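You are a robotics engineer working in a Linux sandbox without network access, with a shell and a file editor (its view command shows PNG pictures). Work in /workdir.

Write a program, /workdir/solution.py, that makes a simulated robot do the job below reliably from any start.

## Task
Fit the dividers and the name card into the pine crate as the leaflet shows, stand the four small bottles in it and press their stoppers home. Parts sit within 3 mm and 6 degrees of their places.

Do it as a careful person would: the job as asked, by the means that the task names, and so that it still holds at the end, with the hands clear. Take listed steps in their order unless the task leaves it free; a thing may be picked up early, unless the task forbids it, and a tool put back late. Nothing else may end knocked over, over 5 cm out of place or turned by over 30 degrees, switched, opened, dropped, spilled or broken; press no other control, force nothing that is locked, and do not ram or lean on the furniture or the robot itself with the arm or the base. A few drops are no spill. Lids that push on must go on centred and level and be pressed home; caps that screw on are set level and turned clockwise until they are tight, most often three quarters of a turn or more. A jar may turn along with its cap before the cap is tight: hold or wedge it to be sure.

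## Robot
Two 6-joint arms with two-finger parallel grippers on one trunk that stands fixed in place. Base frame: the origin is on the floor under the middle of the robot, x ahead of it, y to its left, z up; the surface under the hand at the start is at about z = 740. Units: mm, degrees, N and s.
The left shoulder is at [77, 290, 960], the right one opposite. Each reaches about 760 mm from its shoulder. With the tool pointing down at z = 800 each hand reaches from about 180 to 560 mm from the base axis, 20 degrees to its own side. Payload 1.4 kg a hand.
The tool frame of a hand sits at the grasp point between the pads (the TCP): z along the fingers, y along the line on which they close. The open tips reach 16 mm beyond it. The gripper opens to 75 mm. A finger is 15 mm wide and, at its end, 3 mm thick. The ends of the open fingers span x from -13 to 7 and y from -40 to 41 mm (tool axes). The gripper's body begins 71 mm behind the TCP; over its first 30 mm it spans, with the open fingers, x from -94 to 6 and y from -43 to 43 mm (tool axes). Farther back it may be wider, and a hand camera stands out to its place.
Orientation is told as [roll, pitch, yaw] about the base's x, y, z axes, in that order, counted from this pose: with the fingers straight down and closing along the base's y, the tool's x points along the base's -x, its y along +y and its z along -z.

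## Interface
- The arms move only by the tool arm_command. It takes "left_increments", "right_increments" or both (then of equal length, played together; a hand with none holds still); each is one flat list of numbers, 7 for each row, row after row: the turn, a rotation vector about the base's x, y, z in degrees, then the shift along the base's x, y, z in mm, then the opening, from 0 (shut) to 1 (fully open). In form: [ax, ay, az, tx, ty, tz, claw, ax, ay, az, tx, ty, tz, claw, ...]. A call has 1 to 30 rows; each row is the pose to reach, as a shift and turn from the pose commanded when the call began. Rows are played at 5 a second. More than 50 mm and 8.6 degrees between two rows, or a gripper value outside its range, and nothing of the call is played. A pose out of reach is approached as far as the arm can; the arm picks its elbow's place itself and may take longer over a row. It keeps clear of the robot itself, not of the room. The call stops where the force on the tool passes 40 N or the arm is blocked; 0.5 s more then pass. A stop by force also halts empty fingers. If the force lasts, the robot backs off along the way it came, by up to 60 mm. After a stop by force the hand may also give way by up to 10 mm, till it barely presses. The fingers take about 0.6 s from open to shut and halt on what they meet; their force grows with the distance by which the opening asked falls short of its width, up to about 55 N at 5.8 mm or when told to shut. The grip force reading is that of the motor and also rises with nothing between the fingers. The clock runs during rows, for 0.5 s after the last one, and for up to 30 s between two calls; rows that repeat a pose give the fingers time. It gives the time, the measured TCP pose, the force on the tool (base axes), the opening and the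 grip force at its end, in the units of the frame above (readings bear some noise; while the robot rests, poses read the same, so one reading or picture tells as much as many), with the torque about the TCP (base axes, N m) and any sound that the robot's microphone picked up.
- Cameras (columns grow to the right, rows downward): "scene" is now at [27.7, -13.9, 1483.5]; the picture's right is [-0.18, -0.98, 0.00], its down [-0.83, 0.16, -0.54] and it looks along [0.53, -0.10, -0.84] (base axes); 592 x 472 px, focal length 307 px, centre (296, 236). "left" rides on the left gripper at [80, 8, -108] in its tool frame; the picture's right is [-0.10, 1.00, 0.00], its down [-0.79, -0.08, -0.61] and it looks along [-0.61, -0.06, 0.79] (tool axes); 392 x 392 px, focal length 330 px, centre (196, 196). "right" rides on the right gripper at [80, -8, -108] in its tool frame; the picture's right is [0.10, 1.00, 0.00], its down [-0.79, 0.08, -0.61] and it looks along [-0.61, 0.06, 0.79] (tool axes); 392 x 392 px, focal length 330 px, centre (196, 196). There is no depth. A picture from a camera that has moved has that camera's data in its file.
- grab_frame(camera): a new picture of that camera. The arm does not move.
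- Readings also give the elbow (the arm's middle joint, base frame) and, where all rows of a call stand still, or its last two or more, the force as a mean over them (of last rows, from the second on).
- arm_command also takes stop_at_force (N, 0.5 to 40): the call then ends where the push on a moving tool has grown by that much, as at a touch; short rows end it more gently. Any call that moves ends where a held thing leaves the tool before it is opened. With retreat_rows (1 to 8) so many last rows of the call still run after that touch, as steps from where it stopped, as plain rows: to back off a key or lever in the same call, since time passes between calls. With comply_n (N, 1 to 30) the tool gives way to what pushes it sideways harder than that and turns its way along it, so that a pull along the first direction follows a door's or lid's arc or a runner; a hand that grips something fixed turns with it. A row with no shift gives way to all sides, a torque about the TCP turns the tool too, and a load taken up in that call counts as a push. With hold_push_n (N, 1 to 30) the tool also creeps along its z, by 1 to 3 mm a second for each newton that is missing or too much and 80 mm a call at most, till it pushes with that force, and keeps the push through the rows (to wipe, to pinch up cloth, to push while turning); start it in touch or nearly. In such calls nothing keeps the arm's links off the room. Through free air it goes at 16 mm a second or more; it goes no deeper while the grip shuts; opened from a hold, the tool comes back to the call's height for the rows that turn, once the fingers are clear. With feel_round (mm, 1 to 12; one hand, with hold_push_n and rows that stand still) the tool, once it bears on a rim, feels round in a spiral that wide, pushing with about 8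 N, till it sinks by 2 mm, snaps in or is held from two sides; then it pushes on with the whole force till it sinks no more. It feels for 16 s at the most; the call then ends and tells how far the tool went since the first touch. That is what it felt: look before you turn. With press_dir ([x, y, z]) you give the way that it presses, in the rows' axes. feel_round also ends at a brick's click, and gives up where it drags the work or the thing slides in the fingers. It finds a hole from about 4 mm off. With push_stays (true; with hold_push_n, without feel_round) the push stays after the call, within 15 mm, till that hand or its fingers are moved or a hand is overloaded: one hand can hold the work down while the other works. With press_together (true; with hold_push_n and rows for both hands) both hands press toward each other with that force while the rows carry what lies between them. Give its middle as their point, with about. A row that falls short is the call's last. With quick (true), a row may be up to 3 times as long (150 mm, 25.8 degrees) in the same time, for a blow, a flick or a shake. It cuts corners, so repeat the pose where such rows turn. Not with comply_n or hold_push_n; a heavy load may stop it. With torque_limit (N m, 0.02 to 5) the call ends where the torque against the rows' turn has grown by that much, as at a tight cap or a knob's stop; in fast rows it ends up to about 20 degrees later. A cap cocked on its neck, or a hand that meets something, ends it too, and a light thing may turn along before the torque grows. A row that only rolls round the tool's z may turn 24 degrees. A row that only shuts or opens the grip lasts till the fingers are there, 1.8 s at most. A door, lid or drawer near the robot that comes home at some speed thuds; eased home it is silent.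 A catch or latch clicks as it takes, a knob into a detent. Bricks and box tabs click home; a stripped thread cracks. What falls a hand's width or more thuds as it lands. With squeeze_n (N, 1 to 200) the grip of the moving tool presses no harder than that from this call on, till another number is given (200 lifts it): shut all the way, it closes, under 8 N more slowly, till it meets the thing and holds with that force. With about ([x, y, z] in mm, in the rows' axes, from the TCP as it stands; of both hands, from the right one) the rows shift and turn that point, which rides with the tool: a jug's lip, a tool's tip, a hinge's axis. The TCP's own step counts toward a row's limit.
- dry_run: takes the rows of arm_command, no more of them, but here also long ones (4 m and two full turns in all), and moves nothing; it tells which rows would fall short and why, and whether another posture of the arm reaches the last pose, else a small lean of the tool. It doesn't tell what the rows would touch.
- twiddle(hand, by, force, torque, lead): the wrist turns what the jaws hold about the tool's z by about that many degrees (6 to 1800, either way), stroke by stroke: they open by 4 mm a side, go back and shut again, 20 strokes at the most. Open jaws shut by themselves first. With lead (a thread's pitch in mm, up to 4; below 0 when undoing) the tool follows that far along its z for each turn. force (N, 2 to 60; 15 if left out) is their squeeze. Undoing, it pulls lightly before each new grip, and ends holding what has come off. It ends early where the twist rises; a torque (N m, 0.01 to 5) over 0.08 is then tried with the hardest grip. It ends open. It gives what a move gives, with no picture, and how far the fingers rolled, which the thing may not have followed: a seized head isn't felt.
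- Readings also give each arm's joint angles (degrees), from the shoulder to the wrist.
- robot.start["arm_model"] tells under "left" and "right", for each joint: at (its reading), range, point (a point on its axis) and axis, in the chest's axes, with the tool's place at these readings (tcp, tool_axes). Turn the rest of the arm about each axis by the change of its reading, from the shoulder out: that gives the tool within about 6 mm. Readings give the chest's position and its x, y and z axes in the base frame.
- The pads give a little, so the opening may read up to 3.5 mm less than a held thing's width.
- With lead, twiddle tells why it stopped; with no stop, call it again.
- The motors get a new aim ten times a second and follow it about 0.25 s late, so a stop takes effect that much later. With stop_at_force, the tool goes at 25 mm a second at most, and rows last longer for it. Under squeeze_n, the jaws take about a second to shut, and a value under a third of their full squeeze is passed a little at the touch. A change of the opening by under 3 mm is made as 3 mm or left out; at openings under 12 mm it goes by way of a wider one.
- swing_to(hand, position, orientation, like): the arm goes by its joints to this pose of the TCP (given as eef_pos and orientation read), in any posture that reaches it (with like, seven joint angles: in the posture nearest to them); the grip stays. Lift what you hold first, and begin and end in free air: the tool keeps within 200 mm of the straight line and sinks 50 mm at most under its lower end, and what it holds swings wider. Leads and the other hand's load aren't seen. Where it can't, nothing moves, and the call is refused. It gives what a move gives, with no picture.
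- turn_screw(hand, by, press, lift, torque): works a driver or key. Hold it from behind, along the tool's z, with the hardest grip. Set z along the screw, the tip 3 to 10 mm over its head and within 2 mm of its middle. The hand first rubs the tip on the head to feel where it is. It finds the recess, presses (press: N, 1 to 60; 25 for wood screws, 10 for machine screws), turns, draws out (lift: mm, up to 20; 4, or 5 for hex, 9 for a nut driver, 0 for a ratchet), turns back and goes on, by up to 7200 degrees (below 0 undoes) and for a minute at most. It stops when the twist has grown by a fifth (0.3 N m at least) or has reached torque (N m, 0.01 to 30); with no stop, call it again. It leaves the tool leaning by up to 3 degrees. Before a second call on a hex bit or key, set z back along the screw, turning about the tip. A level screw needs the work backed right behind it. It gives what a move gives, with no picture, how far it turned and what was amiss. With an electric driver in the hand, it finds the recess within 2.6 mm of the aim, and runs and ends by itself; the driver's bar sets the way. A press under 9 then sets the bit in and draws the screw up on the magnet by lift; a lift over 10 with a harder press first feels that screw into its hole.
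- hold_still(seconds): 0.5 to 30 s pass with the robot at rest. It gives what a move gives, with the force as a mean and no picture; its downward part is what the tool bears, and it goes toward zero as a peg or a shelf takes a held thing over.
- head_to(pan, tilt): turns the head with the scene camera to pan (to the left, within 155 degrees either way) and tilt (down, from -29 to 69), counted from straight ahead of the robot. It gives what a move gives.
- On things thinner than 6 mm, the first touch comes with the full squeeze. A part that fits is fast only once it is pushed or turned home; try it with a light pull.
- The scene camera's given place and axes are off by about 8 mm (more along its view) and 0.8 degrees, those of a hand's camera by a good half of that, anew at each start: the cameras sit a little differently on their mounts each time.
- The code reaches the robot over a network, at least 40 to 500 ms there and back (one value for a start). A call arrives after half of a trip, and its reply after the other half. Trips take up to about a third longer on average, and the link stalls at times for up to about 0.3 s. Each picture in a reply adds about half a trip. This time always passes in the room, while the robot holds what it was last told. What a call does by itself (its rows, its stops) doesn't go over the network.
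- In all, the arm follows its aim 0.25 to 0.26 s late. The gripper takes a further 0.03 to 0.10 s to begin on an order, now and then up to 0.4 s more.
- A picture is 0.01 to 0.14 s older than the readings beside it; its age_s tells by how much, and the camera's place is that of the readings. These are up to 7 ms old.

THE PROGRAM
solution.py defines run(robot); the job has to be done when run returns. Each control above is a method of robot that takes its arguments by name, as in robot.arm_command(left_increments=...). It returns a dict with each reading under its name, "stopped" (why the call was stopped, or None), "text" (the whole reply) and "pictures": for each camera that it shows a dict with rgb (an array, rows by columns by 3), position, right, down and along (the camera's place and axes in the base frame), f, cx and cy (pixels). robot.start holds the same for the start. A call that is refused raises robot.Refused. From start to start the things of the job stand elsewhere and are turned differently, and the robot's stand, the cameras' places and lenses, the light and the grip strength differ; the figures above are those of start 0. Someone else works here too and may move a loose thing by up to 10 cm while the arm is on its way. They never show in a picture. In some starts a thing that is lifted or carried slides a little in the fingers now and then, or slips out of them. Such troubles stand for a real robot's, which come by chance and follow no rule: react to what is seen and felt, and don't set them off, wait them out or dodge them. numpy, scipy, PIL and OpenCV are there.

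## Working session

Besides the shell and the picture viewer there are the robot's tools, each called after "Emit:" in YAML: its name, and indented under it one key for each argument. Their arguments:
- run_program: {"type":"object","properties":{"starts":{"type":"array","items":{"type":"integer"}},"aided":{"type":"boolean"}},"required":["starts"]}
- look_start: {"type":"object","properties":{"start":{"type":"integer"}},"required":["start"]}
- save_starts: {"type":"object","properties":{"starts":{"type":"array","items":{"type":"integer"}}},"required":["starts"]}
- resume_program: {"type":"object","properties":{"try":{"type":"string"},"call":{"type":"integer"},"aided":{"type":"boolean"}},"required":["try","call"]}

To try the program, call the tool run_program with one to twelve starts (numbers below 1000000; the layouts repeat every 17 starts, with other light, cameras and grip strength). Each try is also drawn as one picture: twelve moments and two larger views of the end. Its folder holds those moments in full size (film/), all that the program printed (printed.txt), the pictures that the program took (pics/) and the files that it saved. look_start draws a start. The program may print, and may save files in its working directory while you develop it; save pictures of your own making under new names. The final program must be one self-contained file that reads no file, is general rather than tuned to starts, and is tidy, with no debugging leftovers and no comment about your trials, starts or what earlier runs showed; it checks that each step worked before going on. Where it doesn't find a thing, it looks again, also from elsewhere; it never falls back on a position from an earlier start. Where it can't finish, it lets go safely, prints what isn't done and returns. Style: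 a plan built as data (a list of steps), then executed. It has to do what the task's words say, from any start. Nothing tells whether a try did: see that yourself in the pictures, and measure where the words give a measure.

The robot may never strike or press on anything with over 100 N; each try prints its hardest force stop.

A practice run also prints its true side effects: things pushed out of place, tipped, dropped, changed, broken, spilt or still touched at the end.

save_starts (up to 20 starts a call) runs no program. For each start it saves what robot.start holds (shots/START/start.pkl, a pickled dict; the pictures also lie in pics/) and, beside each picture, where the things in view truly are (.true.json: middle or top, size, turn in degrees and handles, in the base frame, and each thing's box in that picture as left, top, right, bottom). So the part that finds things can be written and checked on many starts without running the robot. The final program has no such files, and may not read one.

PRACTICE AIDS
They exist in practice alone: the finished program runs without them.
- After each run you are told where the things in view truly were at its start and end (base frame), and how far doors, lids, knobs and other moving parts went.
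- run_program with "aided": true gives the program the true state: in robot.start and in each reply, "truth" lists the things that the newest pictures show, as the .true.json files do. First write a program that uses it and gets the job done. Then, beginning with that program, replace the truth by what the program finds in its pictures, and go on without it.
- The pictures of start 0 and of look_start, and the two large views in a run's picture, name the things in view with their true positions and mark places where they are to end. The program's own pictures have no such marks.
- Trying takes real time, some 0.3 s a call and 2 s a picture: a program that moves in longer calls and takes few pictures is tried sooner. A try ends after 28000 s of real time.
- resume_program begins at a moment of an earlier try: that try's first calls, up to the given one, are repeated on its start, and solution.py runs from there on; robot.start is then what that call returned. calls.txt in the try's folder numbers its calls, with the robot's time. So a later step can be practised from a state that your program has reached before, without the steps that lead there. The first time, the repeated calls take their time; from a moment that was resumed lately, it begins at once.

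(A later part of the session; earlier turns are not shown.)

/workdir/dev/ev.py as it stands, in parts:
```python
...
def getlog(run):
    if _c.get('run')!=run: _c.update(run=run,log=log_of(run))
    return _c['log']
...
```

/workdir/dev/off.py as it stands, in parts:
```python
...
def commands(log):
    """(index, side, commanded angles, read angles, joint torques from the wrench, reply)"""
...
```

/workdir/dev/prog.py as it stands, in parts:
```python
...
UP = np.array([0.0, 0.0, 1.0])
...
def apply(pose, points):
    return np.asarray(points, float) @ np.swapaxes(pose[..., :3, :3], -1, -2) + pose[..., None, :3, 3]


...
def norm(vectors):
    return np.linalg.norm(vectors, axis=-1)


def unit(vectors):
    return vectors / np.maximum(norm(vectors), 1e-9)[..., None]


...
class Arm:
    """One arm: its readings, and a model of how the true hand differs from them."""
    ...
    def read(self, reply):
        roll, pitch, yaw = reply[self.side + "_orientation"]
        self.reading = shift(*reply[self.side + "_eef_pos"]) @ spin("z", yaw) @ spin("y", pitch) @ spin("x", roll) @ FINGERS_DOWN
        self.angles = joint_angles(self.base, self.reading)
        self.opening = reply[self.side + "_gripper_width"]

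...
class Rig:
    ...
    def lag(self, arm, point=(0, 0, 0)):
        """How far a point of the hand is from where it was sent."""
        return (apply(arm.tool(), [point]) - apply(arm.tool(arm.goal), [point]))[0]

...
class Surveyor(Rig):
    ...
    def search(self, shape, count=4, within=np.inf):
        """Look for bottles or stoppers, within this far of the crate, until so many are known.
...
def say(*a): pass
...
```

```bash
cd /workdir; cat > dev/t52.py <<'E'
"""press statistics"""
from ev import *
for d in sorted(sum((glob.glob(f'/workdir/runs/{p}*') for p in sys.argv[1:]),[])):
    run=os.path.basename(d);log=getlog(run);out=[];tilt=None
    for l in open(d+'/say.txt'):
        m=re.search(r'plan stopper .* (left|right) tilt (\d+)',l)
        if m: tilt=m[1][0]+m[2]
        m=re.match(r'\[(\d+) \d+s\] press (\d+) lag \[(.*?)\] (.*)',l)
        if m:
            o=log[int(m[1])][2];h='left' if tilt[0]=='l' else 'right';lag=np.array(m[3].split(),float)
            out.append((f'| {tilt} ' if m[2]=='12' else '')+f"{m[2]}:{o[h+'_wrist_force'][2]:.0f}N({norm(lag[:2]):.0f},{lag[2]:.0f})"+('*' if 'snap' in m[4] else ''))
        if 'STOPPED' in l and 'held thing' not in l: out.append('STOP')
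    print(run[:3],run[9:],' '.join(out)[:250])
E
cd dev; python3 t52.py 012 013; python3 - <<'E'
from ev import *
for run,I,h in (('013_start105',(727,728,729,730,731,732,733,745,746),'right'),('013_start103',(514,515,516,517),'left')):
    log=getlog(run)
    for i in I:
        n,k,o=log[i]
        if n=='arm_command' and h+'_increments' in k: print(i,np.reshape(k[h+'_increments'],(-1,7))[-1].round(1),o[h+'_eef_pos'],o[h+'_orientation'],o[h+'_wrist_force'],o[h+'_wrist_torque'],o[h+'_joint angles'],(o['stopped'] or '')[:60])
E
```

```text
012 100 | l35 12:10N(1,-1)* | l35 12:12N(1,-0) 20:19N(4,-6)* | l30 12:11N(1,1) 20:19N(4,-3)* | l45 12:12N(3,-2)*
012 101 | l25 12:10N(2,-0)* | l25 12:12N(1,-1)* | r40 12:12N(2,-2) 20:19N(5,-8)* | l25 12:12N(1,1) 20:19N(4,-2)*
012 86 | l40 12:13N(2,-2) 20:20N(5,-7) 27:23N(7,-15)* | l45 12:12N(3,-3) 20:18N(6,-10)* | r45 12:12N(2,-2) 20:18N(7,-8)* | r35 12:11N(1,-1) 20:18N(3,-5)*
012 87 | l40 12:12N(1,-1) 20:18N(3,-5) 27:24N(6,-13)* | l50 12:12N(3,-2) 20:18N(4,-8)* | l25 12:15N(1,-1)* | r50 12:11N(3,-3)*
012 88 | l25 12:12N(2,-2) 20:18N(4,-5)* | l25 12:10N(2,-4)* | l25 12:12N(2,-1)* | r35 12:10N(1,-2) 20:19N(4,-7)*
012 90 
012 92 | l25 12:12N(2,-1) 20:18N(4,-4)* | l30 12:10N(2,-3)*
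012 94 | l25 12:14N(1,-0)* | l25 12:12N(2,-0) 20:18N(3,-4)* | r30 12:10N(1,-1) 20:19N(3,-4)*
012 96 
012 97 | l25 12:12N(2,-1) 20:18N(1,-4)* | l25 12:12N(2,-0) 20:20N(1,-4)* | r50 12:14N(5,-5) 20:19N(10,-11)* | r40 12:14N(1,-2) 20:19N(4,-8)*
012 98 | l30 12:10N(2,-2)*
012 99 | r45 12:11N(3,-3) 20:19N(5,-11)* | r40 12:13N(1,-3) 20:18N(5,-9)* | r35 12:12N(1,-2) 20:18N(4,-8)* | r30 12:12N(2,-3)*
013 102 | l35 12:10N(2,-2)* | r35 12:10N(2,-3)* | r35 12:12N(2,-3)* | r25 12:12N(2,-0) 20:19N(4,-4)*
013 103 | l40 12:12N(4,-2) 20:19N(6,-8)* | l45 12:12N(4,-4) 20:19N(6,-9) STOP | l45 12:11N(4,-3) 20:20N(6,-9) STOP | l45 12:12N(3,-2) 20:18N(6,-8) STOP | l45 12:13N(3,-2) 20:18N(6,-8) STOP | r40 12:13N(1,-3)* | r35 12:9N(1,-2) 20:17N(2,-7) 27:23N(4,-14)*
013 104 | l40 12:11N(1,-1) 20:19N(3,-4)* | l50 12:10N(2,-2) 20:20N(5,-8)* | l25 12:11N(1,-0)* | r50 12:12N(2,-3)*
013 105 | r50 12:11N(3,-3) 20:19N(10,-9) STOP | r50 12:12N(3,-2) 20:18N(5,-8) STOP | r50 12:12N(3,-2) 20:20N(4,-8) STOP | r50 12:12N(4,-2) 20:18N(5,-7) STOP | l25 12:10N(4,-2) 20:18N(6,-5)* | l25 12:10N(4,-1) 20:17N(6,-4)* | r35 12:12N(1,-1)*
013 106 | l25 12:11N(1,0) 20:18N(2,-2)* | l40 12:12N(2,-1)* | r45 12:11N(4,-6)* | l30 12:10N(0,-1)*
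013 107 | l25 12:12N(1,0)* | l30 12:11N(2,1) 20:18N(5,-3)* | l25 12:12N(1,0) 20:18N(4,-2)* | r25 12:13N(4,-2)*
013 108 | l25 12:12N(1,-1)* | l25 12:12N(1,0) 20:19N(3,-3)* | l25 12:14N(2,-0) 20:19N(4,-3)* | l30 12:12N(3,-0) 20:18N(5,-3)*
013 109 | l25 12:13N(0,-1) 20:20N(2,-5)* | l30 12:13N(1,-2)* | r45 12:12N(2,-5) 20:18N(5,-11)* | r45 12:12N(3,-3) 20:19N(6,-9)*
013 110 | l30 12:10N(2,-2) 20:18N(4,-6)* | l35 12:11N(3,-2) 20:17N(4,-7)* | l50 12:11N(2,-3) 20:19N(7,-10)* | r45 12:11N(4,-4) 20:18N(6,-10)*
013 111 | l25 12:13N(1,-1)* | r30 12:10N(2,-1)* | l30 12:14N(2,-1) 20:18N(5,-5)* | r25 12:11N(1,0) 20:19N(2,-2)*
013 112 | l25 12:12N(2,-0) 20:19N(4,-4)* | r35 12:9N(3,-3) 20:19N(5,-9)* | r35 12:11N(5,-5) 20:18N(7,-10)* | r25 12:12N(2,-2) 20:19N(5,-7)*
013 113 | l25 12:12N(1,-2)* | l30 12:11N(2,-2) 20:19N(4,-6)* | l40 12:12N(2,-2) 20:17N(6,-9)* | r45 12:12N(1,-2) 20:17N(4,-6) 27:25N(6,-15)*
727 [ 0. -0.  0.  0.  0. -5.  0.] [468.8, 167.4, 980.2] [-4.9, -50.8, 56.4] [-2.5, -2.1, -1.3] [0.03, -0.04, -0.05] [48.9, 46.3, 0.0, 52.2, 30.6, 89.2, -4.7] 
728 [-15.2  13.4  -0.1 -38.4 -43.9 -99.9   0. ] [466.8, 165.1, 974.6] [-4.8, -49.5, 56.3] [0.9, -0.4, 11.2] [0.07, -0.05, 0.01] [48.9, 46.6, 0.0, 52.2, 31.6, 89.1, -4.8] 
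729 [-10.2   8.9  -0.1 -32.5 -37.3 -51.5   0. ] [467.0, 158.8, 968.6] [-5.5, -48.0, 55.9] [0.2, -1.4, 18.7] [0.2, -0.11, 0.02] [48.8, 46.7, 0.0, 52.4, 32.7, 90.2, -4.7] 
730 [ -8.9   7.8  -0.1 -31.1 -35.8 -34.2   0. ] [445.7, 129.3, 892.7] [-3.6, -34.4, 54.2] [0.6, -0.7, -1.8] [-0.03, 0.08, -0.04] [48.6, 50.9, 0.0, 55.3, 39.2, 90.4, -4.7] stopped in row 5 (right hand): the force on the tool passed 
731 [-0.   0.  -0.   0.   0.   0.   0.3] [446.0, 131.8, 902.5] [-3.6, -35.4, 54.3] [0.6, 2.6, -1.3] [-0.03, -0.01, -0.01] [48.7, 50.3, 0.0, 54.6, 39.5, 90.4, -4.6] 
732 [-0.   0.  -0.  -0.3 -0.3 45.   0.3] [445.4, 131.8, 952.6] [-3.5, -35.9, 54.4] [-1.5, -2.0, -1.8] [0.03, -0.03, 0.03] [48.6, 50.8, 0.0, 42.5, 50.6, 90.2, -4.6] 
745 [-10.2   8.9  -0.1 -32.6 -37.4 -51.7   0. ] [463.2, 166.1, 968.4] [-4.5, -48.9, 55.9] [-1.3, -0.9, 17.9] [0.17, -0.11, 0.01] [49.3, 46.8, 0.0, 52.9, 31.4, 89.6, -4.3] 
746 [ -8.9   7.8  -0.1 -31.3 -35.9 -34.3   0. ] [470.0, 173.7, 981.1] [-4.3, -52.5, 55.1] [-3.0, -1.9, -0.1] [-0.03, 0.01, -0.03] [49.3, 46.2, 0.0, 53.2, 28.0, 89.7, -3.6] stopped in row 7 (right hand): the arm was blocked (hand on 
514 [-0.  -0.  -0.   0.  -0.1 -5.   0. ] [561.4, 0.7, 985.9] [0.9, -48.1, -29.6] [3.2, -0.7, 1.2] [0.03, 0.04, 0.01] [31.4, 38.1, 0.0, 63.1, 30.7, 92.2, 1.2] 
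515 [  9.7  16.4  -0.1 -48.2  28.2 -88.9   0. ] [557.2, 1.7, 979.6] [0.5, -46.5, -29.2] [0.6, -0.7, 11.6] [-0.03, -0.06, 0.01] [31.4, 38.3, 0.0, 63.2, 31.9, 92.0, 1.5] 
516 [  6.4  11.   -0.1 -39.7  23.4 -45.8   0. ] [554.6, 3.4, 973.8] [0.2, -45.7, -29.3] [1.4, -1.1, 19.1] [-0.06, -0.08, -0.03] [31.3, 38.2, 0.0, 64.3, 31.8, 91.6, 1.4] 
517 [  5.6   9.6  -0.  -37.6  22.3 -30.4   0. ] [563.6, -1.9, 984.1] [-0.2, -49.1, -29.0] [-2.0, 0.7, -0.4] [-0.03, -0.03, -0.02] [31.3, 37.9, 0.0, 64.3, 28.7, 91.5, 1.5] stopped in row 7 (left hand): the arm was blocked (hand on s
```

```bash
cd /workdir/dev; cat > t53.py <<'E'
"""press: tip movement in heading coordinates, joint errors"""
from ev import *
rows=[]
for d in sorted(sum((glob.glob(f'/workdir/runs/{p}*') for p in sys.argv[1:]),[])):
    run=os.path.basename(d);log=getlog(run);C={(i,h):(q,a) for i,h,q,a,_,_ in commands(log)}
    for l in open(d+'/say.txt'):
        m=re.search(r'plan stopper .* (left|right) tilt (\d+)',l)
        if m: h,tilt=m[1],int(m[2])
        m=re.match(r'\[(\d+) \d+s\] press (\d+) lag \[(.*?)\] (.*)',l)
        if m:
            i=int(m[1]);lag=np.array(m[3].split(),float);arm=Arm(h,log[0][2])
            if m[2]=='12': arm.read(log[i-1][2]);T0=arm.reading;q0=arm.angles
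            arm.read(log[i][2]);f=unit(-T0[:3,0]*(1,1,0));s=np.cross(UP,f);mv=(apply(arm.reading,[(5,0,16)])-apply(T0,[(5,0,16)]))[0]
            F=np.array(log[i][2][h+'_wrist_force'])
            rows.append((run[:3]+run[9:],i,h[0],tilt,int(m[2]),mv@f,mv@s,mv[2],lag@f,lag@s,F@f,F@s,F[2],q0[4],q0[5],(C[i,h][0]-C[i,h][1])[1:4] if (i,h) in C else None,'*'*('snap' in m[4])))
R=np.array([r[3:15] for r in rows])
for lo,hi in ((0,30),(35,40),(45,60)):
  for st in (12,20,27):
    X=R[(R[:,0]>=lo)&(R[:,0]<=hi)&(R[:,1]==st)]
    if len(X): print(lo,hi,st,len(X),'mv f,s,z lag f,s F f,s,z',X[:,2:10].mean(0).round(1),'sd',X[:,2:10].std(0).round(1))
for r in rows:
    if r[4]==27 or abs(r[6])>2.5 or abs(r[9])>4: print(r[:5],np.array(r[5:15]).round(1),r[15].round(0),r[16])
E
python3 t53.py 011 012 013
```

```text
0 30 12 50 mv f,s,z lag f,s F f,s,z [-2.2 -0.4 -3.9 -1.1 -0.4  0.2  0.1 11.6] sd [0.9 1.2 1.  1.1 1.1 1.7 0.5 1.2]
0 30 20 29 mv f,s,z lag f,s F f,s,z [-4.2 -0.4 -7.2 -3.3 -0.4 -0.1 -0.2 18.4] sd [1.  1.4 1.4 1.4 1.2 1.  0.5 0.6]
0 30 27 1 mv f,s,z lag f,s F f,s,z [ -4.7   3.2 -10.9  -4.    2.4   1.   -0.8  24.7] sd [0. 0. 0. 0. 0. 0. 0. 0.]
35 40 12 37 mv f,s,z lag f,s F f,s,z [-3.   0.  -5.2 -1.4  0.1 -0.1 -0.1 11.3] sd [0.9 1.2 1.1 1.3 1.2 2.  0.5 1.2]
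35 40 20 26 mv f,s,z lag f,s F f,s,z [ -5.5  -0.1 -10.4  -4.1   0.1   0.1   0.1  18.3] sd [1.1 1.7 1.9 1.5 1.6 1.4 0.6 0.7]
35 40 27 6 mv f,s,z lag f,s F f,s,z [ -6.8  -1.1 -17.6  -5.6  -0.9   0.7  -0.1  23.6] sd [1.2 1.7 1.5 1.2 1.5 0.8 0.3 0.8]
45 60 12 32 mv f,s,z lag f,s F f,s,z [-4.  -0.  -6.3 -2.5 -0.2  0.5  0.1 11.6] sd [1.1 1.5 1.2 1.2 1.7 1.7 0.6 0.8]
45 60 20 24 mv f,s,z lag f,s F f,s,z [ -6.9  -0.6 -12.2  -5.4  -0.7  -0.    0.3  18.4] sd [1.6 2.  1.4 1.5 2.4 1.6 0.6 0.7]
45 60 27 1 mv f,s,z lag f,s F f,s,z [ -7.1   1.6 -17.8  -5.4   2.6   2.1  -0.8  25.4] sd [0. 0. 0. 0. 0. 0. 0. 0.]
('01168', 596, 'r', 35, 27) [ -6.7  -0.5 -17.6  -6.1  -1.5   1.4   0.1  23.9   1.4   2.7] [ 9.  6. 17.] *
('01172', 431, 'l', 25, 27) [ -4.7   3.2 -10.9  -4.    2.4   1.   -0.8  24.7  -2.4  -0.7] [8. 6. 8.] *
('01172', 569, 'r', 40, 12) [-2.9  2.7 -7.6 -2.5  0.3  1.8 -0.1 11.3  2.9  1. ] [ 5.  3. 10.] 
('01172', 570, 'r', 40, 20) [ -8.2   4.1 -14.3  -8.2   1.8   1.1  -0.6  17.7   2.9   1. ] [ 7.  6. 16.] *
('01182', 397, 'r', 45, 20) [ -6.1  -3.  -15.3  -4.7  -3.3   2.8   1.1  17.    0.8   6.5] [ 8.  6. 18.] *
('01182', 466, 'r', 35, 27) [ -8.7  -2.8 -19.9  -7.1  -2.5   1.2   0.4  22.4   6.2   0.5] [ 9.  7. 18.] *
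('01183', 503, 'l', 35, 27) [ -4.8   0.8 -16.6  -5.    1.8   1.3  -0.5  24.6   0.3  -1.8] [ 9.  6. 16.] *
('01286', 479, 'l', 40, 20) [ -5.2  -2.8 -10.7  -4.9  -1.4   0.9   0.2  19.7  -2.1   4.1] [ 8.  5. 15.] 
('01286', 480, 'l', 40, 27) [ -6.9  -3.6 -19.4  -6.6  -2.2  -0.8  -0.4  23.3  -2.1   4.1] [ 9.  7. 20.] *
('01286', 512, 'l', 45, 20) [ -6.   -2.6 -12.4  -6.   -2.3  -0.7  -0.   18.1   2.3  -1.4] [ 8.  5. 17.] *
('01287', 441, 'l', 40, 27) [ -7.5   0.9 -15.8  -5.6   0.4   0.8   0.   24.5   1.7  -4.3] [ 9.  7. 18.] *
('01287', 564, 'r', 50, 12) [-3.2  2.8 -6.2 -0.3  3.1 -0.9  0.4 10.6 -3.8  0.8] [ 5.  4. 10.] *
('01297', 451, 'l', 25, 12) [-1.5 -2.5 -3.   1.  -1.8  0.5 -0.4 12.1  1.3 -1.9] [4. 3. 5.] 
('01297', 489, 'r', 50, 12) [-4.9  2.9 -6.9 -3.7  2.6  2.1 -1.  13.5  1.   1.3] [ 5.  4. 11.] 
('01299', 530, 'r', 45, 20) [ -6.   -3.5 -14.7  -4.3  -2.4   1.7   1.2  19.2   1.3   5.6] [ 8.  6. 17.] *
('013103', 529, 'l', 45, 12) [-6.  -3.3 -5.8 -2.5 -3.  -0.1 -0.  11.2  2.4 -1.4] [3. 4. 7.] 
('013103', 530, 'l', 45, 20) [ -8.3  -3.5 -11.6  -4.8  -3.1   1.2   0.1  19.9   2.4  -1.4] [ 5.  7. 14.] 
('013103', 543, 'l', 45, 20) [ -8.8  -3.3 -12.3  -5.8  -2.6  -0.3   0.4  17.9   2.5  -1.6] [ 5.  7. 14.] 
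('013103', 556, 'l', 45, 20) [ -5.9  -2.7 -11.8  -5.4  -1.5  -2.2   0.9  18.2   2.4  -1.5] [ 5.  7. 13.] 
('013103', 634, 'r', 35, 27) [ -6.4  -1.4 -16.4  -3.5  -1.3   0.3  -0.2  22.7  -1.9   4. ] [ 8.  8. 15.] *
('013105', 729, 'r', 50, 20) [ -8.9  -3.5 -12.   -7.1  -7.   -1.1  -0.9  18.7   0.9  -4.7] [ 8.  6. 17.] 
('013105', 745, 'r', 50, 20) [ -6.1   2.7 -10.9  -4.2   1.7  -1.5   0.6  17.9   0.3  -4.3] [11.  5. 18.] 
('013107', 507, 'l', 25, 20) [-4.3 -2.6 -6.  -3.6 -1.9  1.1 -0.1 17.8  2.2  0.1] [5. 5. 8.] *
('013107', 548, 'r', 25, 12) [-2.4  4.1 -4.9 -1.9  3.4  2.  -0.1 13.  -1.1 -3.3] [4. 3. 5.] *
('013112', 558, 'r', 25, 20) [-4.7  3.5 -8.8 -4.7  2.7  1.1 -0.5 19.1 -0.4 -0.6] [7. 4. 9.] *
('013113', 562, 'r', 45, 27) [ -7.1   1.6 -17.8  -5.4   2.6   2.1  -0.8  25.4  15.3 -17.4] [10.  7. 20.] *
```

```bash
cd /workdir; cat dev/harness.py dev/state.py | cut -c1-250; ls runs/013_start105/st | grep -E "^7[0-3]"
```

```text
# ---- development harness
import time as _time, traceback as _tb, json as _json
np.set_printoptions(precision=2,suppress=True,linewidth=200,legacy='1.25')
class Tap:
    def __init__(s,robot):
        s.robot=robot;s.start=robot.start;s.Refused=robot.Refused;s.log=[];s.file=open('log.pkl','wb');s.note('start',{},robot.start);s.truth=robot.start.get('truth');s.t=0;s.base=0;s.known={}
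    def note(s,name,k,o):
        for c,q in (o.get('pictures') or {}).items(): q['ref']=(len(s.log),c)
        _pickle.dump((name,k,o),s.file);s.file.flush();s.log.append((name,))
    def __getattr__(s,name):
        def call(**k):
            o=getattr(s.robot,name)(**k);s.note(name,k,o)
            if name=='grab_frame':
                if s.log[-2][0]!='grab_frame' or not s.truth: s.truth=[]
                s.truth=s.truth+[t for t in o.get('truth') or [] if t not in s.truth]
            s.t=o.get('time_s',s.t)
            if o.get('stopped'): say('STOPPED',o['stopped'])
            if o.get('heard'): say('HEARD',o['heard'])
            return o
        return call
TAP=None
def call_no(): return len(TAP.log)-1+TAP.base
def say(*a):
    with open('say.txt','a') as f: print(f'[{call_no()} {TAP.t:.0f}s]' if TAP else '',*a,file=f)
def _pic(p): return p['ref']
def SAVE(tag,*o):
    _os.makedirs('st',exist_ok=True);save_state(f'st/{call_no():03d}_{tag}.pkl',list(o),_pic)
def DEBUG(views,items):
    ims=[]
    for v in views[-3:]:
        im=cv2.resize(np.clip(v.rgb-12,0,255).astype(np.uint8),None,fx=2,fy=2,interpolation=cv2.INTER_CUBIC)
        for shape,(camera,pose),screens,view in items:
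            if view is not v: continue
            T=inverse(camera)@pose;o=shape.outline(place_of(inverse(T)))
            S=Solids(screens+[Solid(pose@s.pose,s.half,s.round) for s in shape.opaque])
            keep=v.shows(apply(pose,o.points+.3*unit(o.outward)),S,camera)
            for u in v.pixels(apply(T,o.points[keep]))*2: cv2.circle(im,(int(u[0]*8-4),int(u[1]*8-4)),6,(255,255,0) if shape is CRATE else (0,255,255),-1,cv2.LINE_AA,3)
        ims.append(im if im.shape[0]==784 else cv2.getRectSubPix(im,(784,784),(560,400)))
    _os.makedirs('dbg',exist_ok=True);cv2.imwrite(f'dbg/{call_no():03d}.jpg',np.hstack(ims)[...,::-1],[1,88])
def TRUTH(job,*things):
    for t in things: _truth(job,t)
def _truth(job,thing):
    T=[t for t in TAP.truth or [] if 'centre' in t]
    for t in T:
        if t['name']=='pine bottle crate': TAP.known['crate']=t
    key={'bottle':'wine bottle'}.get(thing.name,thing.name);c=TAP.known.get('crate')
    T=[t for t in T if key in t['name'] and 'block' not in t['name'] and 'rack' not in t['name']]
    if not T or not c: return
    top=max(s.pose[2,3]+s.half[2] for s in thing.shape.solids)
    mine=thing.middle-place_of(job.crate.pose)
    o=np.array(c['centre'])+(5,0,-35)
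    t=min(T,key=lambda t:norm(t['centre']-o-mine))
    if norm(t['centre']-o-mine)<150: say('  truth',thing.name,t['centre']-o,'tilt',t['tilt'],'yaw',t['yaw'],'| err',(mine-t['centre']+o).round(1),'lean %.1f yaw %.1f'%(lean_of(thing.pose),float(turn_of(inverse(job.crate.pose)@thing.pose)[2])),'| crat
def harness(body):
    def run(robot):
        global TAP
        TAP=Tap(robot);t=_time.time()
        try: body(TAP)
        except Exception: print(_tb.format_exc()[-700:]);say(_tb.format_exc())
        print('calls',len(TAP.log),'sim',TAP.t,'real %.0f cpu %.0f'%(_time.time()-t,_time.process_time()))
    return run
def resumed(robot):
    if robot.start.get('time_s',0)<=0.5 and 'pictures' in robot.start and len(robot.start['pictures'])==3: return None
    path=open('/workdir/dev/resume.txt').read().strip()
    job=load_state(path,lambda i:None)[0];job.robot=robot;TAP.base=int(_os.path.basename(path).split('_')[0]);return job
# ---- pickling of the job's state
import pickle as _pickle, os as _os
_SHAPES=dict(CRATE=CRATE,BOTTLE=BOTTLE,STOPPER=STOPPER,LONG_DIVIDER=LONG_DIVIDER,SHORT_DIVIDER=SHORT_DIVIDER,CARD=CARD)
_CLASSES={k:v for k,v in list(globals().items()) if isinstance(v,type) and v.__module__==Thing.__module__}
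def _flat(o,pics,memo):
    if isinstance(o,Shape): return ('@shape',[k for k,v in _SHAPES.items() if v is o][0])
    if isinstance(o,dict) and 'rgb' in o: return ('@pic',pics(o))
    if isinstance(o,tuple) and hasattr(o,'_fields'): return ('@nt',type(o).__name__,[_flat(v,pics,memo) for v in o])
    if type(o).__name__ in _CLASSES:
        if id(o) not in memo:
            memo[id(o)]=None
            memo[id(o)]=(type(o).__name__,{k:_flat(v,pics,memo) for k,v in vars(o).items() if k not in ('robot','rgb','tints','free','grain')})
        return ('@obj',id(o))
    if isinstance(o,dict): return ('@dict',[(_flat(k,pics,memo),_flat(v,pics,memo)) for k,v in o.items()])
    if isinstance(o,list): return [_flat(v,pics,memo) for v in o]
    if isinstance(o,tuple): return ('@tuple',[_flat(v,pics,memo) for v in o])
    return o
def save_state(path,o,pics):
    memo={};f=_flat(o,pics,memo);_pickle.dump((f,memo),open(path,'wb'))
def load_state(path,pics):
    f,memo=_pickle.load(open(path,'rb'));objs={i:object.__new__(_CLASSES[c]) for i,(c,_) in memo.items()}
    def un(o):
        if isinstance(o,list): return [un(v) for v in o]
        if not isinstance(o,tuple): return o
        if o[0]=='@shape': return _SHAPES[o[1]]
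        if o[0]=='@pic': return pics(o[1])
        if o[0]=='@nt': return _CLASSES[o[1]](*un(o[2]))
        if o[0]=='@obj': return objs[o[1]]
        if o[0]=='@dict': return {un(k):un(v) for k,v in o[1]}
        return tuple(un(o[1]))
    for i,(c,d) in memo.items(): vars(objs[i]).update({k:un(v) for k,v in d.items()})
    for o in objs.values():
        if isinstance(o,View) and o.picture:
            w=View(o.picture,o.pose);o.rgb,o.tints,o.free=w.rgb,w.tints,w.free
            if o.arm: o.mask_fingers()
    return un(f)
704_gauge.pkl
705_survey.pkl
709_gauge.pkl
715_gauge.pkl
724_gauge.pkl
724_step.pkl
730_step.pkl
738_survey.pkl
```

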